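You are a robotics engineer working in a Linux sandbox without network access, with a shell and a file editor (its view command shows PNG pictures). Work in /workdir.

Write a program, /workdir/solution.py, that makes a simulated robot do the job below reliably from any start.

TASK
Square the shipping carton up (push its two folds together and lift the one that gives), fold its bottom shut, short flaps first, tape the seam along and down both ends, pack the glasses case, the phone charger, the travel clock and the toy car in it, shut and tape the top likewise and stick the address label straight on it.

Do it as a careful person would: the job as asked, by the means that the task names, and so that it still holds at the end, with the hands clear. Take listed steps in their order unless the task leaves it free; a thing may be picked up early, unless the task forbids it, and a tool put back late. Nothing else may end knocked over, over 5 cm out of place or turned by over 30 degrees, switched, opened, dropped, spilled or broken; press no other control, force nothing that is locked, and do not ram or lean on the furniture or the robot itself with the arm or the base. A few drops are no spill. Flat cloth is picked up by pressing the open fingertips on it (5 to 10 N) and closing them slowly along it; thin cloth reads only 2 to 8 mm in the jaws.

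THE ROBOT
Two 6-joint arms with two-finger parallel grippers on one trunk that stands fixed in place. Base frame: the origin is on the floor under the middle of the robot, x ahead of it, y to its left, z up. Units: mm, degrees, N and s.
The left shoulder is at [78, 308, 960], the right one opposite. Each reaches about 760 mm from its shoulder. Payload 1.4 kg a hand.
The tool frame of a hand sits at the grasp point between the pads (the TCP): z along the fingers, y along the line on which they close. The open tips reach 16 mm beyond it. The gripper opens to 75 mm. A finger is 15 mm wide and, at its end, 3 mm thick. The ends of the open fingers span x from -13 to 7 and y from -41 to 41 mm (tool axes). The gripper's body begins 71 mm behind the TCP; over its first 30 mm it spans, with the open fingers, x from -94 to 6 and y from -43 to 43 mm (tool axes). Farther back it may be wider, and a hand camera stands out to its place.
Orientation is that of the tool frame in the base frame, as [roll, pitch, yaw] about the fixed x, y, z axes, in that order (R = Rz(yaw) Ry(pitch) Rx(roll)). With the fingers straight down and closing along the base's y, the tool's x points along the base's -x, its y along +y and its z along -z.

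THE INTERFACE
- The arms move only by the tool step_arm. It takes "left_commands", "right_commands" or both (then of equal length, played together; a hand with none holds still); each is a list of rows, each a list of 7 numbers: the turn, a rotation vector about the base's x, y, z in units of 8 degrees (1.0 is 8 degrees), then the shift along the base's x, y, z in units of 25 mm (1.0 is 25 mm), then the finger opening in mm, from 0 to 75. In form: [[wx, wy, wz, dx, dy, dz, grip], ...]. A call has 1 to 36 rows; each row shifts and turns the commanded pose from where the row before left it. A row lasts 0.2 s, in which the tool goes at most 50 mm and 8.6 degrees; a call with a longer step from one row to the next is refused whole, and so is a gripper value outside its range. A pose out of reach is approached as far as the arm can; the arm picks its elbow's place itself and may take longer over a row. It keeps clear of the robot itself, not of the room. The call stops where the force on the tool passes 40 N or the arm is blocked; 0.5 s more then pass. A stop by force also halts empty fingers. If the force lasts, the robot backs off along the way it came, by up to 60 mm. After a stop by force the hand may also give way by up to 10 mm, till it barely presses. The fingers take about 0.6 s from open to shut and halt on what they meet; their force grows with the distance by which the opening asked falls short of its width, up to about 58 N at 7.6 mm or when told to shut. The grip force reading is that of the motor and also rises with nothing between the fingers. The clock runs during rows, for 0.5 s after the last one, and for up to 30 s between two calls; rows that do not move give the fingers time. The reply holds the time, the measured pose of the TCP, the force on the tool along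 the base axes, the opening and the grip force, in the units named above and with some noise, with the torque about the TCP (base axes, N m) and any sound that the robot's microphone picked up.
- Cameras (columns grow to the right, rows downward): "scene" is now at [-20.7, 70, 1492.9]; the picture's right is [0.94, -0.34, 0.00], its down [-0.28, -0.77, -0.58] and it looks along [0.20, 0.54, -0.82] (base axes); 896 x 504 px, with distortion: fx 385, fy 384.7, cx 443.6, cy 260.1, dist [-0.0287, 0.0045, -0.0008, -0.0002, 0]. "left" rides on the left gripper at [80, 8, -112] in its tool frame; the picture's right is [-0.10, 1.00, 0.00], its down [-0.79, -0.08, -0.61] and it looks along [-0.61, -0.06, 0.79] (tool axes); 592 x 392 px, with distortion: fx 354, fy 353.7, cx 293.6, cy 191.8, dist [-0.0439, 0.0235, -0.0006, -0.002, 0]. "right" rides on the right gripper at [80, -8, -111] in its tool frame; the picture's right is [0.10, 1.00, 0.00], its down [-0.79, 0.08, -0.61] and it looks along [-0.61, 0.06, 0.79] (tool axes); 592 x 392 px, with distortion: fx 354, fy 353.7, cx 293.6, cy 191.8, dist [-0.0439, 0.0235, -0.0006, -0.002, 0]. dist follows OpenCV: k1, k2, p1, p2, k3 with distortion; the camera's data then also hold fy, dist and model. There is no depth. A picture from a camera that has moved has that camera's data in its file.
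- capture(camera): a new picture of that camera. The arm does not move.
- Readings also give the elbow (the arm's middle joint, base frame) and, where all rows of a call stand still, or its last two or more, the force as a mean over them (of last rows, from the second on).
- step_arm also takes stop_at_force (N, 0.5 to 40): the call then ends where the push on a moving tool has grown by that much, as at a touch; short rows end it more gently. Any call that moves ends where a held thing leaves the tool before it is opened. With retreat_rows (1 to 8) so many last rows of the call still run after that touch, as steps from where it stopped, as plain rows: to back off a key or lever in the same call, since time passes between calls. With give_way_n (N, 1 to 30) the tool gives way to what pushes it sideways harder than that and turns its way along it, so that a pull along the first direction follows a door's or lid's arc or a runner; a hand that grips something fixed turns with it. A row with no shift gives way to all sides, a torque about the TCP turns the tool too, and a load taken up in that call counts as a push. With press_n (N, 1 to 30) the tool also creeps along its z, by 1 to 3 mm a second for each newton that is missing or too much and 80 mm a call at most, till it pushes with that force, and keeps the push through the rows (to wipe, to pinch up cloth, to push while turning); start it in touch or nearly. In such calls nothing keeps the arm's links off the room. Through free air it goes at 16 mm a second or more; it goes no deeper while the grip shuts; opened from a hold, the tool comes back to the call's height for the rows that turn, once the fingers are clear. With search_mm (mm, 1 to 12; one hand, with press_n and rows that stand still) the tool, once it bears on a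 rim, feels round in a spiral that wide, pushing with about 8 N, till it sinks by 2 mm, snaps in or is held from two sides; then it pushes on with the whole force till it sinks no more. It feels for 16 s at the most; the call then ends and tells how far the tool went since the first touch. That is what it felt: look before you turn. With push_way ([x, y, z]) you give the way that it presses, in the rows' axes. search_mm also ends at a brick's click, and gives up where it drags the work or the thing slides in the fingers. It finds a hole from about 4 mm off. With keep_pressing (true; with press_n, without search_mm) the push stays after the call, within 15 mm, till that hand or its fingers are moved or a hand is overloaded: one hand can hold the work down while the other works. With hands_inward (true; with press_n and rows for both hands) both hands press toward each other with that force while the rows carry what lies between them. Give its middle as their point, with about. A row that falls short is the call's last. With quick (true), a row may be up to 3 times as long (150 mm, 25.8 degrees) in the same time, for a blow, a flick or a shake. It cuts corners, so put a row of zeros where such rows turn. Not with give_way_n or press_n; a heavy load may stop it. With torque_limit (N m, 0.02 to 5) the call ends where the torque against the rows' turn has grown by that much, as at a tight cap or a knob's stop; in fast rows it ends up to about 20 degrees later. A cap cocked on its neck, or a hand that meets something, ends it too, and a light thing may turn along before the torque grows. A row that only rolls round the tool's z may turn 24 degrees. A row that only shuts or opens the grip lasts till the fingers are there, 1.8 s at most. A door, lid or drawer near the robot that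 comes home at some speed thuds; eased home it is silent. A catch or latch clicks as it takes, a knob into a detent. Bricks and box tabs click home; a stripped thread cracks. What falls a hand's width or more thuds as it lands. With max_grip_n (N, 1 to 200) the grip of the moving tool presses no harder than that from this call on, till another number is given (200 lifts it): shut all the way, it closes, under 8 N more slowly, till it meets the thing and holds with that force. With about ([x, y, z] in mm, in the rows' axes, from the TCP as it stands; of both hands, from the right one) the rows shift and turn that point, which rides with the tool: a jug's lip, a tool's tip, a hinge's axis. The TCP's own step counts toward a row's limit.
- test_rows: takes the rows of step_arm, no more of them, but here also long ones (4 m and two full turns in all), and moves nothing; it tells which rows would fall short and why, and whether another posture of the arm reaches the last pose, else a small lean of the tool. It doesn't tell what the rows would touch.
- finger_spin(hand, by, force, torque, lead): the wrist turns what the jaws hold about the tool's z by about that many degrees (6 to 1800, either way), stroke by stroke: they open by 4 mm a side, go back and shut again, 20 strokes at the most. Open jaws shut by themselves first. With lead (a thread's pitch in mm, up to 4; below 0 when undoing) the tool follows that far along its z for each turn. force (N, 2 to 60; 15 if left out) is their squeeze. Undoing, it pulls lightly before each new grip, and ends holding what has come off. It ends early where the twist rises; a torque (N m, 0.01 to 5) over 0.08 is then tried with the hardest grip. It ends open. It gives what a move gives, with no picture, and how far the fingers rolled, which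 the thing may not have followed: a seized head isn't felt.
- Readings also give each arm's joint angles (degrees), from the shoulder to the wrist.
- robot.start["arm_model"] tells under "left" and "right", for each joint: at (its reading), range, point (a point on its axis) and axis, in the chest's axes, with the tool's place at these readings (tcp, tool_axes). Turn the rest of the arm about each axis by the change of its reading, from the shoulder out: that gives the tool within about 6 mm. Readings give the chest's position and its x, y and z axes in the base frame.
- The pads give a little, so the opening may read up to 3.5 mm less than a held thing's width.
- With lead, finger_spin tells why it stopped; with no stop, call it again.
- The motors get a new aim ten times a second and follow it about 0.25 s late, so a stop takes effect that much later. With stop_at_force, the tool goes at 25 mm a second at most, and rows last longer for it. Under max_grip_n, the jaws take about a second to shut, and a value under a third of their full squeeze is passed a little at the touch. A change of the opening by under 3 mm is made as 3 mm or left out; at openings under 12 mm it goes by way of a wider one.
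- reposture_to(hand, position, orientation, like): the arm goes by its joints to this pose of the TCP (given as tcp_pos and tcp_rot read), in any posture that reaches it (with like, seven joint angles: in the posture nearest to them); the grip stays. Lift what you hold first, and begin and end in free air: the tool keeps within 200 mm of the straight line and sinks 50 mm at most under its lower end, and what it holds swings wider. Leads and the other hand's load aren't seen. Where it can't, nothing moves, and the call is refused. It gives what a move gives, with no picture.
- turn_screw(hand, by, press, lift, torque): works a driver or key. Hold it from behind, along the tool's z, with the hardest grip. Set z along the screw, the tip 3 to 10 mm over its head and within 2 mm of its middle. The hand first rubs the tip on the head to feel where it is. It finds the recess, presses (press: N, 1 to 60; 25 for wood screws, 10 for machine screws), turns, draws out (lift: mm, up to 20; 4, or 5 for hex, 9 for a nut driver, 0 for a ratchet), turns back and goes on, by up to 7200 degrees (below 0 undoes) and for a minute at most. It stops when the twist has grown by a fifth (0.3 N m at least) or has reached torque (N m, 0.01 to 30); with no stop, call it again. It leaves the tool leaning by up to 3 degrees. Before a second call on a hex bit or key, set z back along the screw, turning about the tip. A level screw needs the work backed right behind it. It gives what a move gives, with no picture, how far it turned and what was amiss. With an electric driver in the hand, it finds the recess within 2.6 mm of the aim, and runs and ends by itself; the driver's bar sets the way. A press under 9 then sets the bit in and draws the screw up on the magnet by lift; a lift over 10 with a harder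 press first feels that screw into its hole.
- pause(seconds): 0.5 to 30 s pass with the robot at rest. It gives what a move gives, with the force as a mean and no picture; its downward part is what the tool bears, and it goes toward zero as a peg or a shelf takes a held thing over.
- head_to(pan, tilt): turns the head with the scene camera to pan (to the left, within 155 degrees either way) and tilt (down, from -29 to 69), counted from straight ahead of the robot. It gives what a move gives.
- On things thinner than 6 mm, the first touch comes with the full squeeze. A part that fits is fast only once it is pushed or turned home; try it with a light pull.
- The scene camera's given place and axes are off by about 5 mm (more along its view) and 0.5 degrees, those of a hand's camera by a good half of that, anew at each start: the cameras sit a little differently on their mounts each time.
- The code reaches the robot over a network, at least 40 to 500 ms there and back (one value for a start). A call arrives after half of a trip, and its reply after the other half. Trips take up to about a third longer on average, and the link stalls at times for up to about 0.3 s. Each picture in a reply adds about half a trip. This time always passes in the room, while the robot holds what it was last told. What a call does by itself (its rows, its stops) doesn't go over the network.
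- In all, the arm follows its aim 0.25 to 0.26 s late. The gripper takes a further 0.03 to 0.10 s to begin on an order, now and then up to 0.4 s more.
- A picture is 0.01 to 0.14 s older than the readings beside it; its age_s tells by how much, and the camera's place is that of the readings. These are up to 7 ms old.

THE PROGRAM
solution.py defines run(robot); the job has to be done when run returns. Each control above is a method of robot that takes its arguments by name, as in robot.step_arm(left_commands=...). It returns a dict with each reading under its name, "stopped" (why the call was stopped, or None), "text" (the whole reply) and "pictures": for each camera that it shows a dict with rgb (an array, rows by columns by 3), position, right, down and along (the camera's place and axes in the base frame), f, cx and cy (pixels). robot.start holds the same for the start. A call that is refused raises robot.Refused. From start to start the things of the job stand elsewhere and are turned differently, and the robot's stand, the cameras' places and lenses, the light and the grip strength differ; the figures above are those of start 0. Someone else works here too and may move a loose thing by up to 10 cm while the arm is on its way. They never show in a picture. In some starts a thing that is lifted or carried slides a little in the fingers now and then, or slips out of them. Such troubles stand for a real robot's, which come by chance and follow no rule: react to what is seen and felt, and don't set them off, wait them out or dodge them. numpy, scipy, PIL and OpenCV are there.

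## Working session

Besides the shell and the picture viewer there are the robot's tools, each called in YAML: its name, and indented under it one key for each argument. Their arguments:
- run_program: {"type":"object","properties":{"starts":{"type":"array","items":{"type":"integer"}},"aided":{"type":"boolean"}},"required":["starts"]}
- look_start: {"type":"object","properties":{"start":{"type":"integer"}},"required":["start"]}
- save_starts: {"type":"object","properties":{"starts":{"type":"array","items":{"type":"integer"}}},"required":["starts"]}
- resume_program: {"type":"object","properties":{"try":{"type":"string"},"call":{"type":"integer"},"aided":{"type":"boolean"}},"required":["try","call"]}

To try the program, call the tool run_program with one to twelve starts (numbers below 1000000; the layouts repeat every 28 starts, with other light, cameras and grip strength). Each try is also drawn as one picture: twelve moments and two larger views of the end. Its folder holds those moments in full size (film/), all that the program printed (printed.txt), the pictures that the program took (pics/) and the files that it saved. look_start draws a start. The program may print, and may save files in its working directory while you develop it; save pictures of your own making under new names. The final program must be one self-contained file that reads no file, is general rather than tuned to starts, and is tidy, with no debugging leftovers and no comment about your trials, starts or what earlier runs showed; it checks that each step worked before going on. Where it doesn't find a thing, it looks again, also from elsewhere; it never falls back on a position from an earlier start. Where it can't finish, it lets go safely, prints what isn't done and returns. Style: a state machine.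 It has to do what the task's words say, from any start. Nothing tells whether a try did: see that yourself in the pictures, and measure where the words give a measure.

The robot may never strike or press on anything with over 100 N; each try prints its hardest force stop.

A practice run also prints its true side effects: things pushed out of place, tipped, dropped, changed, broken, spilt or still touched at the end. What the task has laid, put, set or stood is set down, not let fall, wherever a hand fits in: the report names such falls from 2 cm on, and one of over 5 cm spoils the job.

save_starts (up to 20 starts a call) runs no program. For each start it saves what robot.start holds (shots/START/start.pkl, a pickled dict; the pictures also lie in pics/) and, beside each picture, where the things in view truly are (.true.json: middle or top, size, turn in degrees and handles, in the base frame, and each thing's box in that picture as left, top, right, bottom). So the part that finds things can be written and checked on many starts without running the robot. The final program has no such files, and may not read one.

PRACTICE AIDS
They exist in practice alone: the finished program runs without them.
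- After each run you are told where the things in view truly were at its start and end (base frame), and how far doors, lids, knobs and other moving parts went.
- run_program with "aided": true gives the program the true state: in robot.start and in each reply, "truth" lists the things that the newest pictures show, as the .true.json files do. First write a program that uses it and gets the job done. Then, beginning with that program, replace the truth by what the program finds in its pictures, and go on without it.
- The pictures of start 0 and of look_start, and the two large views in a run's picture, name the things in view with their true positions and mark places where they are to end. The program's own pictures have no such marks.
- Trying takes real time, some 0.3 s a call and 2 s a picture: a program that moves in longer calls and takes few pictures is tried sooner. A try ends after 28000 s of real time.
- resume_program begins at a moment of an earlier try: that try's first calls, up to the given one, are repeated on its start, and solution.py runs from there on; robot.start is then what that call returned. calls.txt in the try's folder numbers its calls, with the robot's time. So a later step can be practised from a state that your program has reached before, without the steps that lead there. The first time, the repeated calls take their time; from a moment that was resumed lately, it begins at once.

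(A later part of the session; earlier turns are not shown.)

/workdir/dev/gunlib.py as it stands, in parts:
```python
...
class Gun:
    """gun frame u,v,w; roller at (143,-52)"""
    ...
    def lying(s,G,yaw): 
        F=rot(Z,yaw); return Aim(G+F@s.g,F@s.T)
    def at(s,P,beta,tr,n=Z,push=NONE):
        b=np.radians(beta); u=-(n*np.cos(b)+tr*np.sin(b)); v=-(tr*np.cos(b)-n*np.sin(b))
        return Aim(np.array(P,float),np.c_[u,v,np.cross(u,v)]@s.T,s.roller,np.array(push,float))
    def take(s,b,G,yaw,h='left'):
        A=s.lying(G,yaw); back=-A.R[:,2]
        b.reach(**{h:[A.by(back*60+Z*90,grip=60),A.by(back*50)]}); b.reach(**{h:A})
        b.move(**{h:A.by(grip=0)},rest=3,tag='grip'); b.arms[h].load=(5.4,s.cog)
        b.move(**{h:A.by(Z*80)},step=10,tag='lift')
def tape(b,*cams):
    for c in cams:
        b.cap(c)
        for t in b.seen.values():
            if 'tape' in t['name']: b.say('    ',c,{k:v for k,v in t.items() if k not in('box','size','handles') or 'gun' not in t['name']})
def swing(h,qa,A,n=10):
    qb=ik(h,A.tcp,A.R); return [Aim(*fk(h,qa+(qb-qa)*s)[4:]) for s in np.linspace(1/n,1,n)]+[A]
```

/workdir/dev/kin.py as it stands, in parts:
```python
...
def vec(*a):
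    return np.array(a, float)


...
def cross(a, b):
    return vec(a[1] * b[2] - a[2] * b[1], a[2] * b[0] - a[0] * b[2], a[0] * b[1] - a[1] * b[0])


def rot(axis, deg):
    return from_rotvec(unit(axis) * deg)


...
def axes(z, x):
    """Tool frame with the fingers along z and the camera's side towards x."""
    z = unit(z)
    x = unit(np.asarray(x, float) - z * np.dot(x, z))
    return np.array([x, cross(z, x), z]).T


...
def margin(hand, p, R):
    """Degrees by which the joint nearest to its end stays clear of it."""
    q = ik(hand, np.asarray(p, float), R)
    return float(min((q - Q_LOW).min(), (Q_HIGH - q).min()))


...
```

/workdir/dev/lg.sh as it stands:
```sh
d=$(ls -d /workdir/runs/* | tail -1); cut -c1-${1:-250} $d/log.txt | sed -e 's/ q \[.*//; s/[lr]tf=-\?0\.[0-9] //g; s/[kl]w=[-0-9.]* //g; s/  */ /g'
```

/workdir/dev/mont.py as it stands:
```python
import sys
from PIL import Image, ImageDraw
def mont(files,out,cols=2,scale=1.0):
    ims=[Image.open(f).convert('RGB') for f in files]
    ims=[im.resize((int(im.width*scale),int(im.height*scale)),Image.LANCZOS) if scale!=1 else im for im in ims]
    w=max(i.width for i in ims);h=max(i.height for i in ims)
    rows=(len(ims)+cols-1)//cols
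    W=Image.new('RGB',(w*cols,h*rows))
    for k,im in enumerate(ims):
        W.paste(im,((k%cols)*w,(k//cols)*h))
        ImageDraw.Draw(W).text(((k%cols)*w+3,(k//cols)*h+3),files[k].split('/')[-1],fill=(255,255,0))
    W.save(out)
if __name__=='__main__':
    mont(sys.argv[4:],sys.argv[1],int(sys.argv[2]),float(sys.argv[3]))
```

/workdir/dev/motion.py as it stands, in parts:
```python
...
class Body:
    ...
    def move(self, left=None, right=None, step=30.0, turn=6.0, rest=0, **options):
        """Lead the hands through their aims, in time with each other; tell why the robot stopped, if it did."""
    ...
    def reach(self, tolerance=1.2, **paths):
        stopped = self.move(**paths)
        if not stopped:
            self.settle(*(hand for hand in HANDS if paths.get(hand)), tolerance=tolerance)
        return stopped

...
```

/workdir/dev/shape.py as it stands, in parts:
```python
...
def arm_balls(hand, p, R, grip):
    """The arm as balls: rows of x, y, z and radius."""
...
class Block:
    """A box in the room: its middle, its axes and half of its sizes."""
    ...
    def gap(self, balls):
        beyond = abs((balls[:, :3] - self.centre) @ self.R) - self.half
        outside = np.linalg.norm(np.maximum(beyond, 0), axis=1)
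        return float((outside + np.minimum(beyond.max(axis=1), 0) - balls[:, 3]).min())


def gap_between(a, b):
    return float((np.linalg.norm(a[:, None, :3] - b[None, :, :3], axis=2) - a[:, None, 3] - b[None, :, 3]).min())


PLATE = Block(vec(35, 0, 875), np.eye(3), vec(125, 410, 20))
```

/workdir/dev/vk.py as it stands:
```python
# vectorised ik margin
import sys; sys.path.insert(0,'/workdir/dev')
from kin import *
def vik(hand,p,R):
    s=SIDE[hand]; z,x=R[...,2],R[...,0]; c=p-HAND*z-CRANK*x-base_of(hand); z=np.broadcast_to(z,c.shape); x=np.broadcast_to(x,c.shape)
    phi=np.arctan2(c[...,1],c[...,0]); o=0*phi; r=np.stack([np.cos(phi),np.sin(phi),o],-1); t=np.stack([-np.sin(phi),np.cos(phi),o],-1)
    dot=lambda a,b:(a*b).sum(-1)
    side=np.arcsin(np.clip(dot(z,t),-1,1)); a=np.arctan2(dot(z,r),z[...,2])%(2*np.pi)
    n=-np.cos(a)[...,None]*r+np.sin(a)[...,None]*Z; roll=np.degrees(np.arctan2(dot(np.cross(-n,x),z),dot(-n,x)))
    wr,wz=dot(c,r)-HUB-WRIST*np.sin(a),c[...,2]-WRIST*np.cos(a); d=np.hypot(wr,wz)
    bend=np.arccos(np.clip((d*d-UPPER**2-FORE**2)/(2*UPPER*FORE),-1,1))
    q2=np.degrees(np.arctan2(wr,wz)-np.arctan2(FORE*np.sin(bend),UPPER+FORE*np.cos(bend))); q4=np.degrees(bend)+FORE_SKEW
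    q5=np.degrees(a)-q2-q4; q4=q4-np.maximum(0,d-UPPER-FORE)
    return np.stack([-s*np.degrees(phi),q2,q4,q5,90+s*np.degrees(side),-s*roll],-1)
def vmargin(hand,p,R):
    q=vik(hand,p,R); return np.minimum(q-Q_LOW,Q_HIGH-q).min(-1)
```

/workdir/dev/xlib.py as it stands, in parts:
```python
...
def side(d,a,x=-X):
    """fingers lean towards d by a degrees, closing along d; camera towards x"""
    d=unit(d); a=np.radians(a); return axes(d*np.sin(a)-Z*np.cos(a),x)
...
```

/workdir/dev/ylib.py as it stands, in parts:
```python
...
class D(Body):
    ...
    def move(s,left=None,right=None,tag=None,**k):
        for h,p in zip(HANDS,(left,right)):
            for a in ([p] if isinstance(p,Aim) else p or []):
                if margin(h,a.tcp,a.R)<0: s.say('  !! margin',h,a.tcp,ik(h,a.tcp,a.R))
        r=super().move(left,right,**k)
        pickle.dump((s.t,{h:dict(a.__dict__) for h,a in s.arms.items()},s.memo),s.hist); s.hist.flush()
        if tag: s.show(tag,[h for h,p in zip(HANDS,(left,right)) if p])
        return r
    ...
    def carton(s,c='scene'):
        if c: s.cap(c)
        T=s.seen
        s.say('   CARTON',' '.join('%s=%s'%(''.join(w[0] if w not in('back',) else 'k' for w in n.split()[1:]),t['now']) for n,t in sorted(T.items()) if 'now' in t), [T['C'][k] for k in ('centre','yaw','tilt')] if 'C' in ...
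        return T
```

View /tmp/a.png

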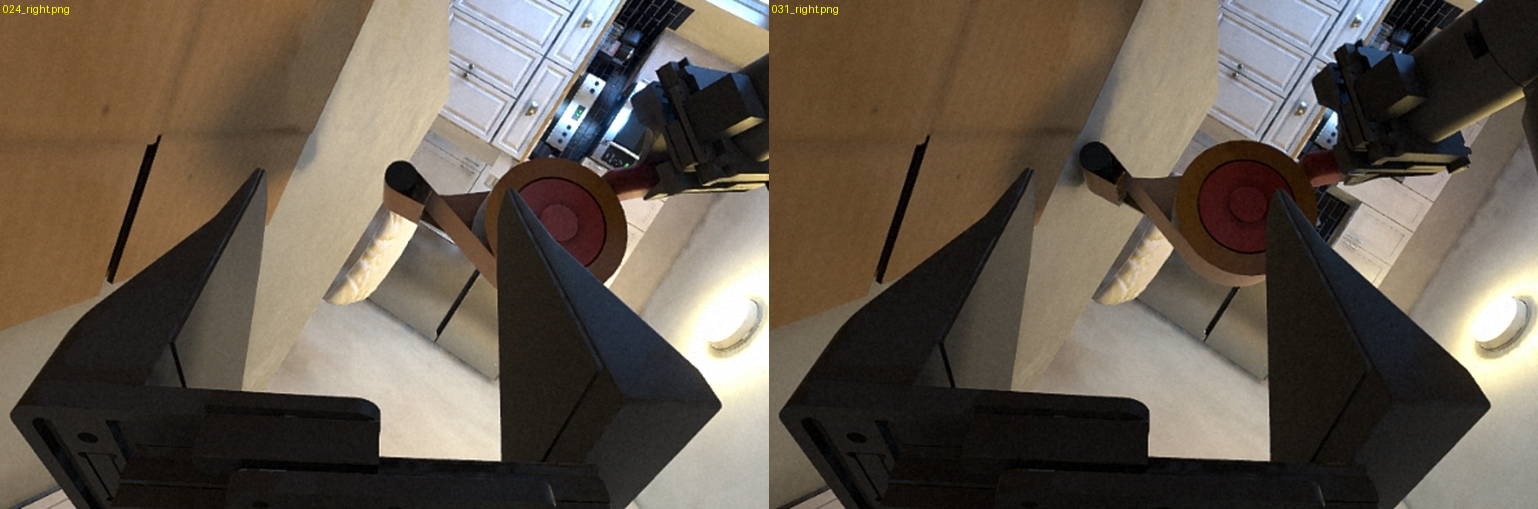

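```bash
cd /workdir && cat > dev/k6.py <<'E'
from vk import *
from gunlib import *
from shape import *
GB=np.array([(35+30*np.cos(a),8+30*np.sin(a),0,30) for a in np.arange(6)*np.pi/3]+[(143,-52,w,13) for w in(-16,0,16)]+[(125,-30,w,14) for w in(-16,16)]+[(100,-25,0,26)]+[(u,-17,0,17) for u in range(-140,-20,25)],float)
def gunballs(g,A):
    F=A.R@g.T.T; B=GB.copy(); B[:,:3]=A.tcp+(GB[:,:3]-g.g)@F.T; return B
def best(h,C,tau,t,sg,top):
    o='right' if h=='left' else 'left'
    g=Gun(t,sg); tr=rot(Z,tau)@X
    P=lambda s,dz,be=45:g.at(C+tr*s+Z*(top+dz),be,tr)
    S1=[P(-124,-45),P(-124,12),P(-70,12)]; S2=[P(40,12),P(124,12),P(124,-50)]
    m=min(margin(h,A.tcp,A.R) for A in S1+S2)
    if m<8: return None
    box=Block(C+Z*(top-60),rot(Z,tau),vec(112,77,58))
    out=[round(m)]
    for S,ss in ((S1,(30,50,70)),(S2,(-80,-60))):
        B=np.vstack([np.vstack([arm_balls(h,A.tcp,A.R,22),gunballs(g,A)]) for A in S]); bb=(-99,)
        if PLATE.gap(B)<10: return None
        for s in ss:
          for az in (-150,-135,-120,-60,-45,-30,0,30,45,60,120,135,150,180):
            for le in (30,45,60):
              d=rot(Z,tau+az)@X
              for sx in (1,-1):
                R=side(d,le,-d*sx); A=Aim(C+tr*s+Z*top,R,TIP); mg=margin(o,A.tcp,R)
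                if mg<8: continue
                H=arm_balls(o,A.tcp,R,75)
                if box.gap(H[14:])<5 or PLATE.gap(H)<12: continue
                bb=max(bb,(round(gap_between(H,B)),s,az,le,sx,round(mg)))
        out.append(bb)
    return out
if __name__=='__main__':
  for h,sg,taus in (('left',-1,(0,15,30,45,60,90)),('right',-1,(135,165,195))):
    for tau in taus:
      for t in (-30,-15,0,15):
        for C in (vec(480,0,0),vec(420,80,0),vec(540,100,0)):
          r=[best(h,C,tau,t,sg,top) for top in (919,848)]
          if all(r): print(h[0],tau,t,C[:2],r[0],r[1])
E
cd dev && time python k6.py
```

```text
l 30 0 [420.  80.] [21, (-12, 70, 60, 45, 1, 21), (108, -80, 0, 60, 1, 45)] [20, (-12, 70, 60, 45, 1, 37), (108, -80, 0, 60, 1, 38)]
l 45 0 [480.   0.] [41, (-9, 30, 60, 45, -1, 14), (108, -80, 0, 60, 1, 40)] [24, (-4, 50, 60, 45, -1, 18), (108, -80, 0, 60, 1, 34)]
l 45 0 [420.  80.] [31, (-12, 70, 45, 45, 1, 22), (108, -80, 0, 60, 1, 41)] [18, (-12, 70, 45, 45, 1, 38), (108, -80, 0, 60, 1, 34)]
l 45 0 [540. 100.] [11, (-37, 30, -45, 60, 1, 22), (108, -80, 0, 60, 1, 66)] [27, (-37, 30, -45, 60, 1, 34), (108, -80, 0, 60, 1, 61)]
l 45 15 [480.   0.] [22, (-9, 30, 60, 45, -1, 14), (108, -80, 0, 60, 1, 40)] [31, (-4, 50, 60, 45, -1, 18), (108, -80, 0, 60, 1, 34)]
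l 45 15 [420.  80.] [22, (-12, 70, 45, 45, 1, 22), (108, -80, 0, 60, 1, 41)] [22, (-12, 70, 45, 45, 1, 38), (108, -80, 0, 60, 1, 34)]
l 60 0 [480.   0.] [41, (-23, 70, 30, 45, 1, 16), (108, -80, 0, 60, 1, 48)] [23, (-14, 50, 45, 30, -1, 15), (108, -80, 0, 60, 1, 42)]
l 60 0 [420.  80.] [27, (-20, 70, 45, 60, 1, 28), (108, -80, 0, 60, 1, 44)] [17, (-9, 30, 60, 45, -1, 11), (108, -80, 0, 60, 1, 37)]
l 60 0 [540. 100.] [41, (-37, 30, -45, 60, 1, 43), (108, -80, 0, 60, 1, 62)] [25, (-37, 30, -45, 60, 1, 50), (108, -80, 0, 60, 1, 62)]
l 60 15 [480.   0.] [43, (-23, 70, 30, 45, 1, 16), (108, -80, 0, 60, 1, 48)] [43, (-14, 50, 45, 30, -1, 15), (108, -80, 0, 60, 1, 42)]
l 60 15 [420.  80.] [31, (-20, 70, 45, 60, 1, 28), (108, -80, 0, 60, 1, 44)] [28, (-9, 30, 60, 45, -1, 11), (108, -80, 0, 60, 1, 37)]
l 60 15 [540. 100.] [29, (-28, 30, -45, 60, 1, 43), (108, -80, 0, 60, 1, 62)] [33, (-28, 30, -45, 60, 1, 50), (108, -80, 0, 60, 1, 62)]
l 90 0 [480.   0.] [26, (-31, 70, -45, 60, 1, 70), (108, -80, 0, 60, 1, 30)] [15, (-31, 70, -45, 60, 1, 64), (108, -80, 0, 60, 1, 30)]
l 90 0 [540. 100.] [38, (-33, 70, -45, 60, 1, 44), (108, -80, 0, 60, 1, 34)] [20, (-33, 70, -45, 60, 1, 51), (108, -80, 0, 60, 1, 34)]
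l 90 15 [480.   0.] [36, (-28, 30, -45, 60, 1, 64), (108, -80, 0, 60, 1, 30)] [26, (-10, 70, -120, 60, -1, 11), (108, -80, 0, 60, 1, 30)]
l 90 15 [420.  80.] [30, (-28, 30, -45, 60, 1, 66), (108, -80, 0, 60, 1, 36)] [18, (-27, 30, 30, 30, -1, 16), (108, -80, 0, 60, 1, 36)]
l 90 15 [540. 100.] [53, (-28, 30, -45, 60, 1, 57), (108, -80, 0, 60, 1, 34)] [45, (-28, 30, -45, 60, 1, 63), (108, -80, 0, 60, 1, 34)]
r 135 -15 [540. 100.] [29, (55, 70, 135, 60, -1, 28), (-38, -60, -120, 45, 1, 39)] [17, (55, 70, 135, 60, -1, 28), (-24, -60, -120, 45, 1, 50)]
r 135 0 [480.   0.] [41, (52, 70, 120, 60, -1, 28), (-38, -60, 135, 60, 1, 36)] [23, (52, 70, 120, 60, -1, 28), (-23, -60, 135, 60, 1, 36)]
r 135 0 [420.  80.] [41, (55, 70, 135, 60, -1, 28), (-39, -80, 120, 45, -1, 20)] [24, (55, 70, 135, 60, -1, 28), (-37, -60, 135, 30, 1, 41)]
r 135 0 [540. 100.] [49, (55, 70, 135, 60, -1, 28), (-46, -60, -150, 30, 1, 13)] [36, (55, 70, 135, 60, -1, 28), (-36, -80, 180, 45, 1, 55)]
r 135 15 [480.   0.] [46, (52, 70, 120, 60, -1, 28), (-38, -60, 135, 60, 1, 36)] [45, (52, 70, 120, 60, -1, 28), (-37, -80, 135, 60, 1, 36)]
r 135 15 [420.  80.] [38, (55, 70, 135, 60, -1, 28), (-39, -80, 120, 45, 1, 15)] [38, (55, 70, 135, 60, -1, 28), (-35, -60, -150, 45, 1, 62)]
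r 135 15 [540. 100.] [25, (55, 70, 135, 60, -1, 28), (-43, -60, -150, 30, 1, 13)] [43, (55, 70, 135, 60, -1, 28), (-43, -60, 135, 60, 1, 26)]
r 165 0 [480.   0.] [23, (39, 70, 150, 60, 1, 43), (27, -80, 120, 45, 1, 26)] [14, (39, 70, 150, 60, 1, 36), (31, -80, 135, 30, 1, 13)]
r 165 0 [420.  80.] [35, (41, 70, 150, 60, 1, 24), (31, -80, 120, 30, 1, 31)] [17, (41, 70, 150, 60, 1, 15), (38, -80, 135, 30, 1, 54)]
r 165 0 [540. 100.] [40, (45, 70, 150, 60, 1, 46), (19, -80, 120, 60, 1, 32)] [22, (45, 70, 150, 60, 1, 40), (19, -80, 120, 60, 1, 36)]
r 165 15 [480.   0.] [32, (39, 70, 150, 60, 1, 43), (27, -80, 120, 45, 1, 26)] [22, (39, 70, 150, 60, 1, 36), (31, -80, 135, 30, 1, 13)]
r 165 15 [420.  80.] [46, (41, 70, 150, 60, 1, 24), (31, -80, 120, 30, 1, 31)] [37, (41, 70, 150, 60, 1, 15), (38, -80, 135, 30, 1, 54)]
r 165 15 [540. 100.] [56, (43, 70, 150, 60, 1, 46), (19, -80, 120, 60, 1, 32)] [44, (43, 70, 150, 60, 1, 40), (19, -80, 120, 60, 1, 36)]
r 195 0 [540. 100.] [8, (37, 70, 150, 60, 1, 47), (27, -80, 120, 45, 1, 45)] [8, (37, 70, 150, 60, 1, 41), (38, -80, 135, 30, 1, 27)]
r 195 15 [480.   0.] [16, (40, 70, 150, 60, 1, 55), (38, -80, 135, 30, 1, 21)] [13, (40, 70, 150, 60, 1, 48), (38, -80, 135, 30, 1, 39)]
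r 195 15 [420.  80.] [23, (46, 70, 180, 60, -1, 13), (49, -60, 60, 45, -1, 12)] [10, (40, 70, 150, 60, 1, 24), (69, -80, 60, 60, -1, 10)]
r 195 15 [540. 100.] [23, (37, 70, 150, 60, 1, 47), (27, -80, 120, 45, 1, 45)] [23, (37, 70, 150, 60, 1, 41), (38, -80, 135, 30, 1, 27)]
real	0m3.501s
user	0m3.595s
sys	0m0.048s
```

```bash
cd /workdir
cat > solution.py <<'E'
import sys; sys.path.insert(0,'/workdir/dev')
from gunlib import *
def F(H,d,R):
    def at(ph,rho=60,off=6,f=0): 
        a=np.radians(ph); n=Z*np.sin(a)-d*np.cos(a); return Aim(H+rho*(Z*np.cos(a)+d*np.sin(a))+off*n,R,TIP,-n*f,grip=0)
    return at
def run(robot):
    b=D(robot,'039_start27'); T=b.carton()
    u=rot(Z,T['C']['yaw'])@X; v=cross(Z,u)
    L,R=F(vec(*T['C back bottom flap']['pivot']),-v,axes(v*.2+u*.9-Z,-v)),F(vec(*T['C front bottom flap']['pivot'])-u*8,v,axes(-u*.8+v*.3-Z,-v))
    b.reach(left=[L(0,90,-40).by(-u*150),L(0,70,25).by(-u*150),L(0,58,25)],right=[R(0,90,-40).by(u*150),R(0,70,60).by(u*150),R(0,60,30)],tolerance=3)
    for p,f in ((0,4),(15,6),(30,8),(35,10),(45,8),(60,7),(75,7),(88,7)):
        b.move(left=L(p,f=f),right=R(p,f=f),step=8,tag='fold %d'%p); b.carton(None)
    b.move(left=[L(p,off=10) for p in range(90,14,-15)],right=[R(p,off=10) for p in range(90,14,-15)],step=12)
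    b.move(left=L(0,70,25).by(-u*200),right=R(0,70,25).by(u*200)); b.carton()
    g=Gun(0); G=vec(549,262,769); g.take(b,G,-29)
    G=vec(560,420,769)-rot(Z,-70)@g.g
    A=g.lying(G,-70); b.reach(left=[A.by(Z*60),A.by(Z*12)],tolerance=3); b.left.load=(0,NONE); b.move(left=A,step=4,tag='down'); b.move(left=A.by(grip=60),rest=2); b.move(left=A.by(Z*100))
    tape(b,'left'); g=Gun(20,-1)
    b.move(left=swing('left',b.left.q,g.lying(G,-70).by(Z*110))); g.take(b,G,-70); tape(b,'left','scene')
E
python dev/mock.py 2>&1 | tail -5
```

```text
    ~~~~~~~~~~~~~~~~~~~~~~~~~~~~~~~~~~~~~~~~~~~~~^^^^^^^^^^^^^^^^^^^^^^^^^^^^^^^^^^^^^^^^^^^^^^
  File "/workdir/solution.py", line 9, in run
    u=rot(Z,T['C']['yaw'])@X; v=cross(Z,u)
            ~^^^^^
KeyError: 'C'
```

resume_program:
  try: "039_start27"
  call: 222
  aided: true

```text
start 27: the program ran to its end; ended at 445 s after 43 calls; force stops 0; side effects: lp gun is still touched; picture: runs/040_start27/film.png
truly, at the start (base frame, mm): shipping carton middle [448.0, 25.0, 742.0], turned -88.0 degrees; glasses case middle [306.0, -433.0, 762.0], turned 170.0 degrees; shipping carton inside top [404.0, 24.0, 818.0], turned -88.0 degrees; phone charger middle [401.0, -361.0, 758.0], turned 164.0 degrees; travel clock middle [328.0, -342.0, 772.0], turned 173.0 degrees; toy car middle [252.0, -325.0, 763.0], turned 171.0 degrees; address label middle [514.0, -417.0, 815.0], turned -96.0 degrees; lost property tray middle [316.0, -388.0, 747.0], turned 168.0 degrees; shipping carton left bottom flap middle [362.0, 58.0, 748.0], turned to 0.0 degrees (shut 90.0, open 0.0); shipping carton front bottom flap middle [359.0, 22.0, 742.0], turned to 0.0 degrees (shut 90.0, open 0.0); shipping carton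 back bottom flap middle [364.0, -127.0, 751.0], turned to 0.0 degrees (shut 90.0, open 0.0); shipping carton right bottom flap middle [369.0, -162.0, 744.0], turned to -0.0 degrees (shut 90.0, open 0.0); shipping carton left wall middle [447.0, 60.0, 748.0], turned to 2.0 degrees (shut 90.0, open 0.0); shipping carton right wall middle [453.0, -160.0, 744.0], turned to 2.0 degrees (shut 90.0, open 0.0); label feeder middle [540.0, -420.0, 777.0], turned -96.0 degrees; shipping carton back wall middle [452.0, -125.0, 751.0], turned to 178.0 degrees (shut 90.0, open 0.0)
truly, at the end (base frame, mm): shipping carton middle [392.0, 8.0, 866.0], turned -68.0 degrees; glasses case middle [306.0, -433.0, 762.0], turned 170.0 degrees; phone charger middle [401.0, -361.0, 758.0], turned 164.0 degrees; travel clock middle [328.0, -342.0, 772.0], turned 173.0 degrees; toy car middle [252.0, -325.0, 763.0], turned 171.0 degrees; address label middle [514.0, -417.0, 815.0], turned -96.0 degrees; red tape gun middle [608.0, 363.0, 851.0], turned -68.0 degrees; shipping carton right bottom flap middle [492.0, -34.0, 914.0], turned to 88.1 degrees (shut 90.0, open 0.0); shipping carton right wall middle [506.0, -69.0, 866.0], turned to 88.1 degrees (shut 90.0, open 0.0); shipping carton front bottom flap middle [417.0, 18.0, 943.0], turned to 46.6 degrees (shut 90.0, open 0.0); shipping carton right top flap middle [505.0, -70.0, 782.0], turned to -0.0 degrees (shut 90.0, open 0.0); shipping carton back bottom flap middle [513.0, 51.0, 946.0], turned to 40.7 degrees (shut 90.0, open 0.0); shipping carton front top flap middle [393.0, 9.0, 778.0], turned to 2.1 degrees (shut 90.0, open 0.0); shipping carton back wall middle [536.0, 61.0, 866.0], turned to 91.9 degrees (shut 90.0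, open 0.0); shipping carton left bottom flap middle [435.0, 102.0, 914.0], turned to 88.3 degrees (shut 90.0, open 0.0); shipping carton left wall middle [422.0, 138.0, 866.0], turned to 88.1 degrees (shut 90.0, open 0.0)
truly, parts that move: shipping carton left bottom flap turns from 90 (shut) to 0 (open) degrees: 0 at the start, 0 to 90 on the way, 88.3 at the end; shipping carton front bottom flap turns from 90 (shut) to 0 (open) degrees: 0 at the start, -1.1 to 90.3 on the way, 46.6 at the end; shipping carton back bottom flap turns from 90 (shut) to 0 (open) degrees: 0 at the start, -4.6 to 79.7 on the way, 40.7 at the end; shipping carton right bottom flap turns from 90 (shut) to 0 (open) degrees: -0 at the start, -0 to 149.5 on the way, 88.1 at the end; shipping carton left wall turns from 90 (shut) to 0 (open) degrees: 2 at the start, 2 to 92.5 on the way, 88.1 at the end; shipping carton right wall turns from 90 (shut) to 0 (open) degrees: 2 at the start, 2 to 92.5 on the way, 88.1 at the end; shipping carton back wall turns from 90 (shut) to 0 (open) degrees: 178 at the start, 87.5 to 178 on the way, 91.9 at the end; shipping carton left top flap turns from 90 (shut) to 0 (open) degrees: 0 at the start, 0 to 0 on the way, 0 at the end
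```

```bash
cd /workdir && sh dev/lg.sh
```

```text
 CARTON kbf=-4.6 ktf=1.0 fbf=-0.6 ftf=1.1 lbf=84.8 rbf=83.4 rw=89.0 [[397.0, 16.0, 866.0], -74.0, 90]
fold 0 384.9 l [547.1 58.9 971. ] e [-4.7 2.2 -6. ] [ 0.6 1.5 -0.1] F [ 9. 1.6 -0.1] w 0.0
fold 0 384.9 r [395.2 19.2 978.4] e [ 6.2 -2.8 1.4] [-0.1 -1.2 -0.1] F [-6.5 -3.2 -1.2] w 0.0
 CARTON kbf=8.1 ktf=0.9 fbf=11.6 ftf=1.0 lbf=85.0 rbf=83.3 rw=88.1 [[402.0, 15.0, 868.0], -70.0, 90]
fold 15 386.1 l [536.1 56.9 970.1] e [-0.6 4.6 -6.4] [1.1 1. 0.5] F [6. 3.3 1.2] w 0.0
fold 15 386.1 r [410.3 20.8 970. ] e [ 6.1 -5.6 -6.5] [-1.3 -0.8 -0.4] F [-7.9 -4.3 -1.4] w 0.0
 CARTON kbf=11.5 ktf=0.5 fbf=28.4 ftf=1.0 lbf=85.7 rbf=83.3 rw=89.1 [[397.0, 9.0, 867.0], -69.0, 90]
fold 30 387.2 l [522.3 51.5 968.2] e [ 0.2 3.4 -3.8] [1.2 0.5 0.4] F [9.5 2.3 3.6] w 0.0
fold 30 387.2 r [427.8 28.9 967.4] e [ 9.2 -1.7 -4.6] [-0.5 -1.7 -0.3] F [-9.1 -2.7 0.8] w 0.0
 CARTON kbf=15.9 ktf=-0.2 fbf=50.5 ftf=7.1 lbf=87.6 rbf=86.3 rw=89.1 [[388.0, 5.0, 866.0], -69.0, 90]
fold 35 388.3 l [508.7 46.6 962.1] e [-8.9 -0.3 -7.5] [ 1.2 2.2 -0.5] F [8. 0.9 5.2] w 0.0
fold 35 388.3 r [435.9 30.1 959.4] e [ 12.7 -1.7 -10.2] [-1.2 -2.3 -0.4] F [-8. -1. 1.2] w 0.0
 CARTON kbf=33.1 ktf=-0.2 fbf=60.0 ftf=7.4 lbf=88.1 rbf=87.4 rw=89.3 [[388.0, 5.0, 866.0], -69.0, 90]
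fold 45 389.5 l [505.1 45.6 958.9] e [-4.2 1.1 -4.7] [ 0.6 1.3 -0.1] F [7.9 1.8 5.9] w 0.0
fold 45 389.5 r [440.3 31.4 954.7] e [ 8.8 -2.8 -8.9] [-1.3 -1.7 -0.1] F [-8.1 -1.7 1.7] w 0.0
 CARTON kbf=39.3 ktf=-0.2 fbf=65.2 ftf=7.6 lbf=88.3 rbf=87.8 rw=89.4 [[387.0, 5.0, 866.0], -69.0, 90]
fold 60 390.6 l [500.6 44. 952.4] e [1.6 2.5 0.2] [ 0.4 -0.2 0.4] F [5.3 1.8 6.6] w 0.0
fold 60 390.6 r [445.5 33.5 941.5] e [ 3.6 -3.7 -10.7] [-1.8 -0.7 0.1] F [-6.3 -1.9 1.8] w 0.0
 CARTON kbf=50.1 ktf=0.2 fbf=76.3 ftf=7.1 lbf=88.9 rbf=88.7 rw=89.4 [[388.0, 5.0, 866.0], -69.0, 90]
fold 75 391.8 l [496.4 42.3 942.3] e [4.6 2.9 4. ] [ 0.2 -1.1 0.9] F [5.6 0.1 7. ] w 0.0
fold 75 391.8 r [447.7 34.4 933.7] e [-1.3 -4.8 -4.7] [-1.5 0.2 0.3] F [-2.1 -0.4 3.8] w 0.0
 CARTON kbf=64.8 ktf=1.3 fbf=83.5 ftf=6.1 lbf=89.3 rbf=89.2 rw=89.4 [[389.0, 6.0, 866.0], -69.0, 90]
fold 88 393.0 l [494.9 42. 930. ] e [6.4 3.4 4.9] [ 0.4 -1.8 1.1] F [2.5 0.7 6.7] w 0.0
fold 88 393.0 r [446.9 34.5 925.9] e [-5.3 -5.6 0.8] [-1.1 1.4 0.5] F [-0.3 -0.5 9.3] w 0.0
 CARTON kbf=79.7 ktf=2.6 fbf=90.3 ftf=4.7 lbf=90.0 rbf=90.0 rw=89.4 [[391.0, 6.0, 866.0], -69.0, 90]
 CARTON kbf=40.7 fbf=46.6 lbf=88.3 rbf=88.1 rw=88.1 [[392.0, 8.0, 866.0], -68.0, 90]
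grip 409.6 l [479.3 281. 769. ] e [-0.2 -0.1 0. ] [ 0. 0.2 -0.2] F [-3. 0.5 0.6] w 21.8
lift 412.0 l [483.5 279.6 849.5] e [ 4. -1.5 0.5] [-0.1 -0.5 0.5] F [ 0. 0.9 -5.3] w 21.8
down 416.9 l [557.5 419.6 769.7] e [-2.5 -0.4 0.7] [ 0.9 0.8 -0.3] F [2.3 0.4 6.2] w 21.8
 !! margin left [560. 420. 869.] [ -8.7 73.4 7.1 92.8 90. -78.7]
 left {'name': 'red tape gun', 'centre': [597.0, 360.0, 769.0], 'yaw': -68.0, 'tilt': 0, 'foot_top_z': [740.0, 798.0]}
 !! margin left [553. 439.3 915.4] [-26.8 71.1 3.9 97.6 70.1 82.8]
grip 442.3 l [561.5 418.5 769.8] e [ 1.5 -1.5 0.8] [-0.1 -0.5 -0.3] F [-0.1 -0.1 0.5] w 21.8
lift 444.7 l [563.7 417.7 852.2] e [ 3.7 -2.3 3.2] [-0.6 -0.8 -0.1] F [-2.2 -1.3 -5.5] w 21.8
 left {'name': 'red tape gun', 'centre': [608.0, 363.0, 851.0], 'yaw': -68.0, 'tilt': 2, 'foot_top_z': [820.0, 882.0]}
 scene {'name': 'red tape gun', 'centre': [608.0, 363.0, 851.0], 'yaw': -68.0, 'tilt': 2, 'foot_top_z': [820.0, 882.0]}
```

```bash
cd /workdir && cp solution.py dev/e40.py && tail -2 runs/040_start27/calls.txt && cat > solution.py <<'E'
import sys; sys.path.insert(0,'/workdir/dev')
from gunlib import *
g=Gun(20,-1); C=vec(463,35,919); tr=rot(Z,112)@X
P=lambda s,dz,be=45,f=NONE:g.at(C+tr*s+Z*dz,be,tr,push=f)
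H=lambda dz,w,f=0:Aim(C-tr*75+Z*dz,side(tr,50,-tr),TIP,-Z*f,grip=w)
def run(robot):
    b=D(robot,'040_start27')
    b.reach(right=swing('right',b.right.q,H(80,75))+[H(55,75)],tolerance=2)
    b.move(right=[H(30,70,6),H(15,50,12),H(3,40,17)],step=5,tag='hold'); b.carton()
    b.move(left=b.left.aim.by(Z*80-X*100))
    b.reach(left=swing('left',b.left.q,P(150,100),16)+[P(0,60),P(0,25)],tag='above'); tape(b,'right')
    b.move(left=P(0,12,f=-Z*10),step=4,rest=3,tag='press'); tape(b,'right'); b.carton()
    for s in (40,90):
        b.move(left=P(s,12,f=-Z*10+tr*2),step=5,tag='roll'); tape(b,'right'); b.carton()
if __name__=='__main__':
    for A in (P(150,100),P(0,60),P(0,12),P(124,12),P(124,-50)): print(margin('left',A.tcp,A.R))
    for A in (H(80,75),H(0,75)): print(margin('right',A.tcp,A.R))
E
python solution.py
```

```text
264 444.9 s capture
265 445.3 s capture
47.71096271589336
47.40024978495981
47.40024978495981
37.22916854846051
22.75799242801952
-40.770167173330655
-12.673969381449723
```

resume_program:
  try: "040_start27"
  call: 265
  aided: true

```text
start 27: the program ran to its end; ended at 483 s after 23 calls; force stops 0; side effects: lp carton back is still touched; lp carton right bottom is still touched; lp gun is still touched; lp carton back bottom is still touched; picture: runs/041_start27/film.png
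truly, at the start (base frame, mm): shipping carton middle [448.0, 25.0, 742.0], turned -88.0 degrees; glasses case middle [306.0, -433.0, 762.0], turned 170.0 degrees; shipping carton inside top [404.0, 24.0, 818.0], turned -88.0 degrees; phone charger middle [401.0, -361.0, 758.0], turned 164.0 degrees; travel clock middle [328.0, -342.0, 772.0], turned 173.0 degrees; toy car middle [252.0, -325.0, 763.0], turned 171.0 degrees; address label middle [514.0, -417.0, 815.0], turned -96.0 degrees; lost property tray middle [316.0, -388.0, 747.0], turned 168.0 degrees; shipping carton left bottom flap middle [362.0, 58.0, 748.0], turned to 0.0 degrees (shut 90.0, open 0.0); shipping carton front bottom flap middle [359.0, 22.0, 742.0], turned to 0.0 degrees (shut 90.0, open 0.0); shipping carton back bottom flap middle [364.0, -127.0, 751.0], turned to 0.0 degrees (shut 90.0, open 0.0); shipping carton right bottom flap middle [369.0, -162.0, 744.0], turned to -0.0 degrees (shut 90.0, open 0.0); shipping carton left wall middle [447.0, 60.0, 748.0], turned to 2.0 degrees (shut 90.0, open 0.0); shipping carton right wall middle [453.0, -160.0, 744.0], turned to 2.0 degrees (shut 90.0, open 0.0); label feeder middle [540.0, -420.0, 777.0], turned -96.0 degrees; shipping carton back wall middle [452.0, -125.0, 751.0], turned to 178.0 degrees (shut 90.0, open 0.0)
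truly, at the end (base frame, mm): shipping carton middle [379.0, -9.0, 866.0], turned -67.0 degrees; glasses case middle [306.0, -433.0, 762.0], turned 170.0 degrees; shipping carton inside top [450.0, 21.0, 911.0], turned -67.0 degrees; toy car middle [252.0, -325.0, 763.0], turned 171.0 degrees; address label middle [514.0, -417.0, 815.0], turned -96.0 degrees; shipping carton right bottom flap middle [485.0, -58.0, 887.0], turned to 132.6 degrees (shut 90.0, open 0.0); shipping carton right wall middle [495.0, -84.0, 866.0], turned to 88.0 degrees (shut 90.0, open 0.0); shipping carton back wall middle [523.0, 47.0, 866.0], turned to 92.0 degrees (shut 90.0, open 0.0); shipping carton back bottom flap middle [498.0, 36.0, 944.0], turned to 44.6 degrees (shut 90.0, open 0.0); red tape gun middle [415.0, 167.0, 1105.0], turned -65.0 degrees; shipping carton right top flap middle [495.0, -84.0, 781.0], turned to -0.0 degrees (shut 90.0, open 0.0); shipping carton front bottom flap middle [405.0, 2.0, 943.0], turned to 46.4 degrees (shut 90.0, open 0.0); shipping carton back top flap middle [521.0, 46.0, 778.0], turned to 2.3 degrees (shut 90.0, open 0.0); shipping carton left bottom flap middle [421.0, 86.0, 914.0], turned to 88.4 degrees (shut 90.0, open 0.0); shipping carton front top flap middle [380.0, -9.0, 778.0], turned to 0.1 degrees (shut 90.0, open 0.0); shipping carton left wall middle [407.0, 121.0, 866.0], turned to 88.0 degrees (shut 90.0, open 0.0)
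truly, parts that move: shipping carton left bottom flap turns from 90 (shut) to 0 (open) degrees: 0 at the start, 0 to 90 on the way, 88.4 at the end; shipping carton front bottom flap turns from 90 (shut) to 0 (open) degrees: 0 at the start, -0.6 to 90.3 on the way, 46.4 at the end; shipping carton back bottom flap turns from 90 (shut) to 0 (open) degrees: 0 at the start, -4.6 to 79.7 on the way, 44.6 at the end; shipping carton right bottom flap turns from 90 (shut) to 0 (open) degrees: -0 at the start, -0 to 132.6 on the way, 132.6 at the end; shipping carton left wall turns from 90 (shut) to 0 (open) degrees: 2 at the start, 2 to 89.4 on the way, 88 at the end; shipping carton right wall turns from 90 (shut) to 0 (open) degrees: 2 at the start, 2 to 89.4 on the way, 88 at the end; shipping carton back wall turns from 90 (shut) to 0 (open) degrees: 178 at the start, 90.6 to 178 on the way, 92 at the end; shipping carton left top flap turns from 90 (shut) to 0 (open) degrees: 0 at the start, 0 to 0 on the way, 0 at the end
```

```bash
cd /workdir && sh dev/lg.sh; d=$(ls -d runs/* | tail -1); python dev/mont.py /tmp/a.png 3 0.9 $d/pics/*right.png $(ls $d/pics/*scene.png | tail -1)
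```

```text
 !! margin right [ 494.6 -127.9 1074.8] [ 10.1 44.4 25.7 91.2 45.1 -51.8]
 !! margin right [ 499. -112.7 1088.2] [ 11.9 47.8 16.2 94.7 44.1 -60.4]
 !! margin right [ 500. -97. 1100.9] [ 13.6 44.3 20.8 90.9 43.1 -69. ]
 !! margin right [ 495.7 -45.9 1009.3] [ 18.9 61.4 -21.8 108.5 40.1 -94.8]
 !! margin right [495.7 -45.9 984.3] [ 18.9 63.8 -10.3 106.1 40.1 -94.8]
 !! margin right [495.7 -45.9 984.3] [ 18.9 63.8 -10.3 106.1 40.1 -94.8]
 !! margin right [495.7 -45.9 984.3] [ 18.9 63.8 -10.3 106.1 40.1 -94.8]
 !! margin right [495.7 -45.9 984.3] [ 18.9 63.8 -10.3 106.1 40.1 -94.8]
 !! margin right [495.7 -45.9 984.3] [ 18.9 63.8 -10.3 106.1 40.1 -94.8]
 !! margin right [495.7 -45.9 959.3] [ 18.9 66.2 0.3 103.7 40.1 -94.8]
 !! margin right [495.7 -45.9 944.3] [ 18.9 67.7 6.2 102.2 40.1 -94.8]
 !! margin right [495.7 -45.9 932.3] [ 18.9 68.9 10.6 101. 40.1 -94.8]
hold 458.6 r [535.4 -22.4 894.1] e [ 44.3 12.1 -27.9] [ 0.6 -11.1 0.1] F [-3.8 0.1 17.2] w 40.8
 CARTON kbf=43.7 ktf=1.5 fbf=46.5 ftf=0.5 lbf=88.6 rbf=132.1 rw=87.4 [[378.0, -7.0, 867.0], -67.0, 90]
above 469.0 l [481.8 22.5 987.3] e [ 18.8 -12.5 43.3] [-4.1 -4.5 0.9] F [ 1.4 -0.5 -2.4] w 21.8
 right {'name': 'red tape gun', 'centre': [450.0, 90.0, 1110.0], 'yaw': -65.0, 'tilt': 92, 'foot_top_z': [965.0, 1255.0]}
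press 475.3 l [480.8 12.7 966.6] e [ 17.8 -22.3 35.6] [-4.7 -4. -0.2] F [-1.8 1.8 8.2] w 21.8
 right {'name': 'red tape gun', 'centre': [451.0, 87.0, 1106.0], 'yaw': -65.0, 'tilt': 92, 'foot_top_z': [964.0, 1248.0]}
 CARTON kbf=44.6 ktf=2.1 fbf=46.4 ftf=0.2 lbf=88.4 rbf=132.5 rw=87.9 [[379.0, -9.0, 866.0], -67.0, 90]
roll 478.6 l [465.7 52.5 964.5] e [ 17.7 -19.6 33.5] [-4.8 -3.9 0.5] F [ 1.5 -2.2 8.1] w 21.8
 right {'name': 'red tape gun', 'centre': [434.0, 123.0, 1105.0], 'yaw': -64.0, 'tilt': 92, 'foot_top_z': [964.0, 1245.0]}
 CARTON kbf=44.6 ktf=2.2 fbf=46.4 ftf=0.2 lbf=88.4 rbf=132.6 rw=88.0 [[379.0, -9.0, 866.0], -67.0, 90]
roll 482.1 l [447.5 97.7 965. ] e [ 18.2 -20.7 34. ] [-4.3 -4.5 -0.1] F [ 1.4 -2.6 7.6] w 22.1
 right {'name': 'red tape gun', 'centre': [415.0, 167.0, 1105.0], 'yaw': -65.0, 'tilt': 93, 'foot_top_z': [964.0, 1246.0]}
 CARTON kbf=44.6 ktf=2.3 fbf=46.4 ftf=0.1 lbf=88.4 rbf=132.6 rw=88.0 [[379.0, -9.0, 866.0], -67.0, 90]
```

View /tmp/a.png

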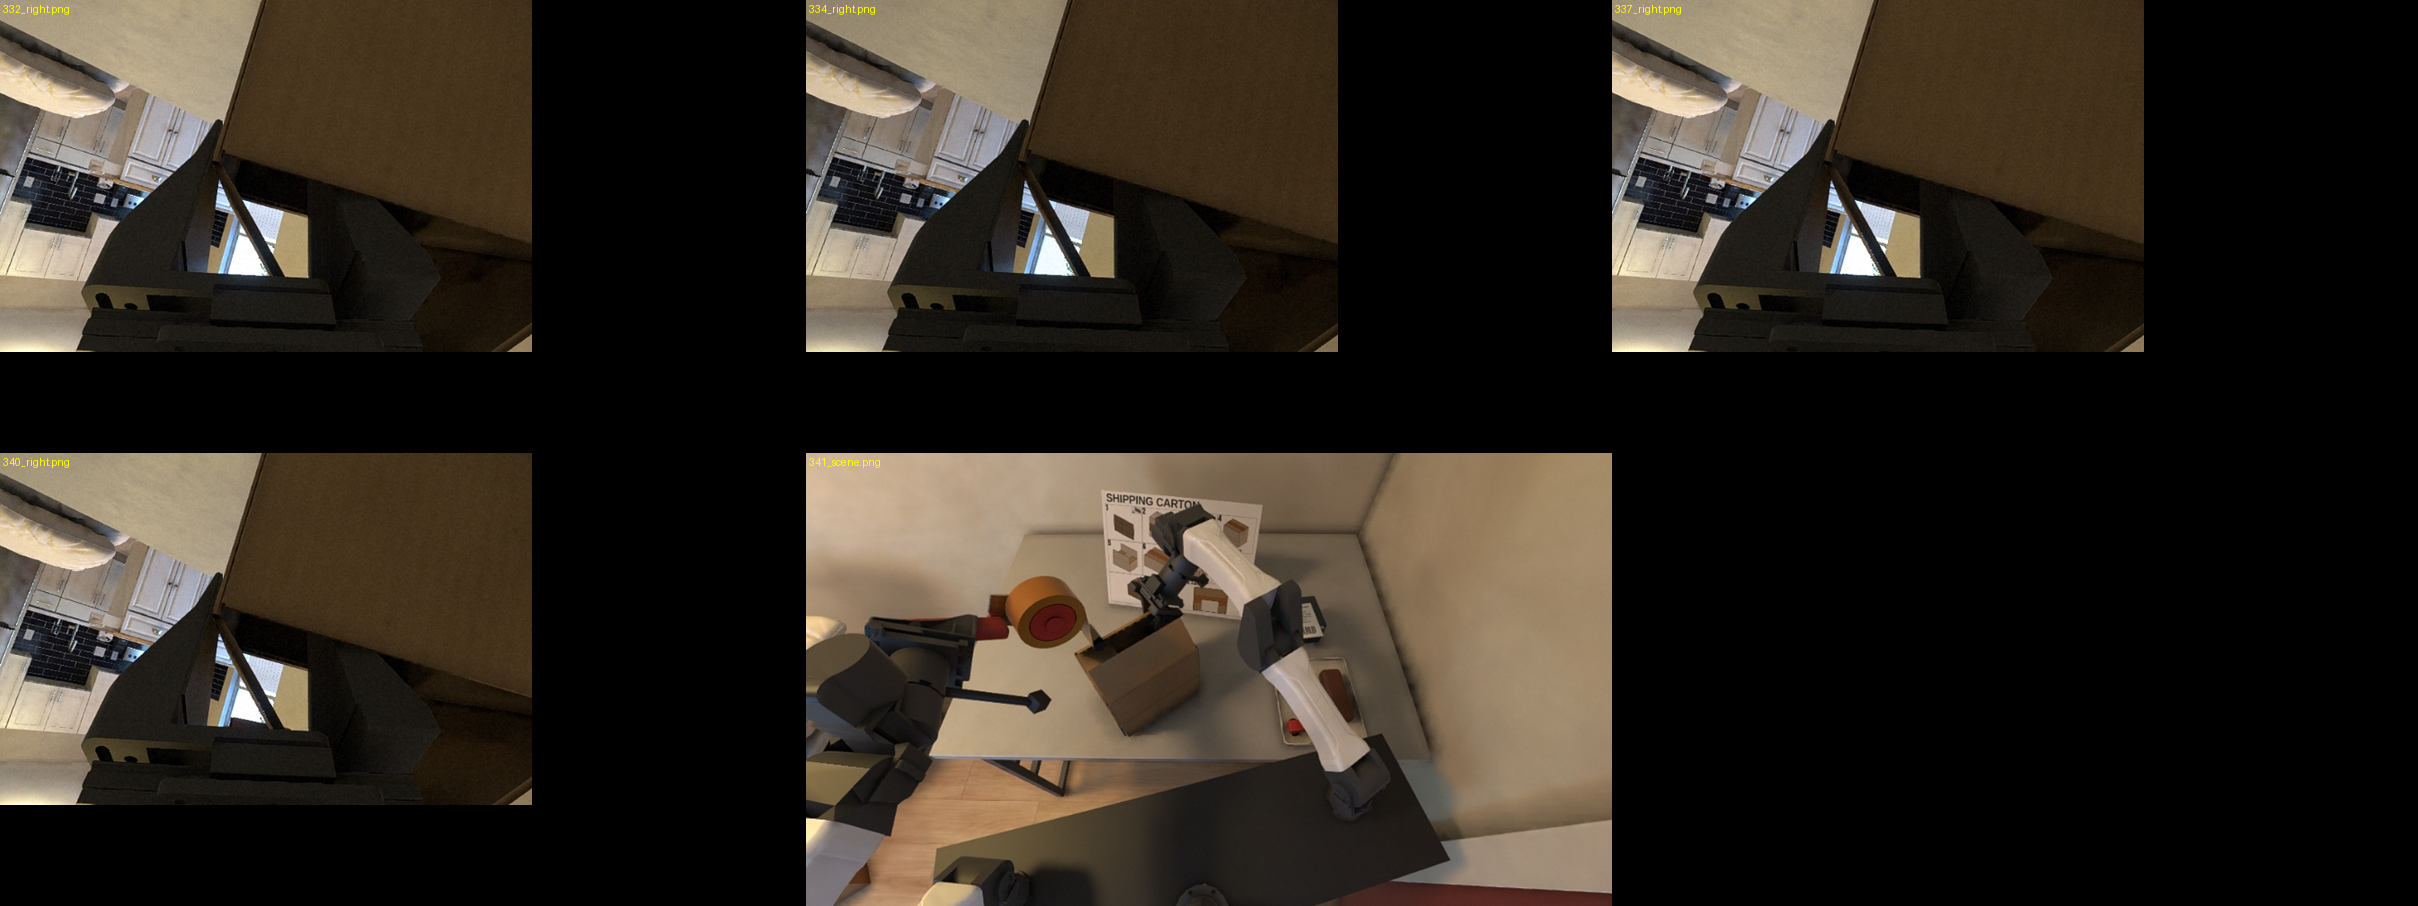

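```bash
cd /workdir && sed -i "s/s.say('  !! margin',h,a.tcp,ik(h,a.tcp,a.R))/raise Exception(('margin',h,a.tcp,ik(h,a.tcp,a.R)))/" dev/ylib.py && sed -i 's/^H=lambda.*/d=rot(Z,80)@X\nH=lambda dz,w,f=0:Aim(C-tr*70+Z*dz,side(d,55,-d),TIP,-Z*f,grip=w)/' solution.py && python solution.py
```

```text
47.71096271589336
47.40024978495981
47.40024978495981
37.22916854846051
22.75799242801952
42.76693792177678
42.76693792177678
```

resume_program:
  try: "040_start27"
  call: 265
  aided: true

```text
start 27: the program ran to its end; ended at 482 s after 23 calls; force stops 0; side effects: lp carton front bottom is still touched; lp gun is still touched; picture: runs/042_start27/film.png
truly, at the start (base frame, mm): shipping carton middle [448.0, 25.0, 742.0], turned -88.0 degrees; glasses case middle [306.0, -433.0, 762.0], turned 170.0 degrees; shipping carton inside top [404.0, 24.0, 818.0], turned -88.0 degrees; phone charger middle [401.0, -361.0, 758.0], turned 164.0 degrees; travel clock middle [328.0, -342.0, 772.0], turned 173.0 degrees; toy car middle [252.0, -325.0, 763.0], turned 171.0 degrees; address label middle [514.0, -417.0, 815.0], turned -96.0 degrees; lost property tray middle [316.0, -388.0, 747.0], turned 168.0 degrees; shipping carton left bottom flap middle [362.0, 58.0, 748.0], turned to 0.0 degrees (shut 90.0, open 0.0); shipping carton front bottom flap middle [359.0, 22.0, 742.0], turned to 0.0 degrees (shut 90.0, open 0.0); shipping carton back bottom flap middle [364.0, -127.0, 751.0], turned to 0.0 degrees (shut 90.0, open 0.0); shipping carton right bottom flap middle [369.0, -162.0, 744.0], turned to -0.0 degrees (shut 90.0, open 0.0); shipping carton left wall middle [447.0, 60.0, 748.0], turned to 2.0 degrees (shut 90.0, open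 0.0); shipping carton right wall middle [453.0, -160.0, 744.0], turned to 2.0 degrees (shut 90.0, open 0.0); label feeder middle [540.0, -420.0, 777.0], turned -96.0 degrees; shipping carton back wall middle [452.0, -125.0, 751.0], turned to 178.0 degrees (shut 90.0, open 0.0)
truly, at the end (base frame, mm): shipping carton middle [395.0, 9.0, 866.0], turned -71.0 degrees; glasses case middle [306.0, -433.0, 762.0], turned 170.0 degrees; shipping carton inside top [468.0, 35.0, 911.0], turned -71.0 degrees; phone charger middle [401.0, -361.0, 758.0], turned 164.0 degrees; travel clock middle [328.0, -342.0, 772.0], turned 173.0 degrees; toy car middle [252.0, -325.0, 763.0], turned 171.0 degrees; address label middle [514.0, -417.0, 815.0], turned -96.0 degrees; shipping carton right bottom flap middle [491.0, -34.0, 912.0], turned to 92.1 degrees (shut 90.0, open 0.0); shipping carton right wall middle [505.0, -70.0, 866.0], turned to 90.8 degrees (shut 90.0, open 0.0); shipping carton front bottom flap middle [431.0, 22.0, 917.0], turned to 90.5 degrees (shut 90.0, open 0.0); shipping carton back bottom flap middle [503.0, 50.0, 917.0], turned to 90.4 degrees (shut 90.0, open 0.0); red tape gun middle [405.0, 183.0, 1066.0], turned -66.0 degrees; shipping carton back wall middle [539.0, 62.0, 866.0], turned to 89.2 degrees (shut 90.0, open 0.0); shipping carton left bottom flap middle [443.0, 105.0, 912.0], turned to 91.6 degrees (shut 90.0, open 0.0); shipping carton front top flap middle [396.0, 9.0, 778.0], turned to 1.5 degrees (shut 90.0, open 0.0); shipping carton left wall middle [430.0, 141.0, 866.0], turned to 90.8 degrees (shut 90.0, open 0.0)
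truly, parts that move: shipping carton left bottom flap turns from 90 (shut) to 0 (open) degrees: 0 at the start, 0 to 91.6 on the way, 91.6 at the end; shipping carton front bottom flap turns from 90 (shut) to 0 (open) degrees: 0 at the start, 0 to 90.5 on the way, 90.5 at the end; shipping carton back bottom flap turns from 90 (shut) to 0 (open) degrees: 0 at the start, 0 to 90.4 on the way, 90.4 at the end; shipping carton right bottom flap turns from 90 (shut) to 0 (open) degrees: -0 at the start, -0 to 92.1 on the way, 92.1 at the end; shipping carton left wall turns from 90 (shut) to 0 (open) degrees: 2 at the start, 2 to 90.8 on the way, 90.8 at the end; shipping carton right wall turns from 90 (shut) to 0 (open) degrees: 2 at the start, 2 to 90.8 on the way, 90.8 at the end; shipping carton back wall turns from 90 (shut) to 0 (open) degrees: 178 at the start, 89.2 to 178 on the way, 89.2 at the end; shipping carton right top flap turns from 90 (shut) to 0 (open) degrees: -0 at the start, -0 to -0 on the way, -0 at the end
```

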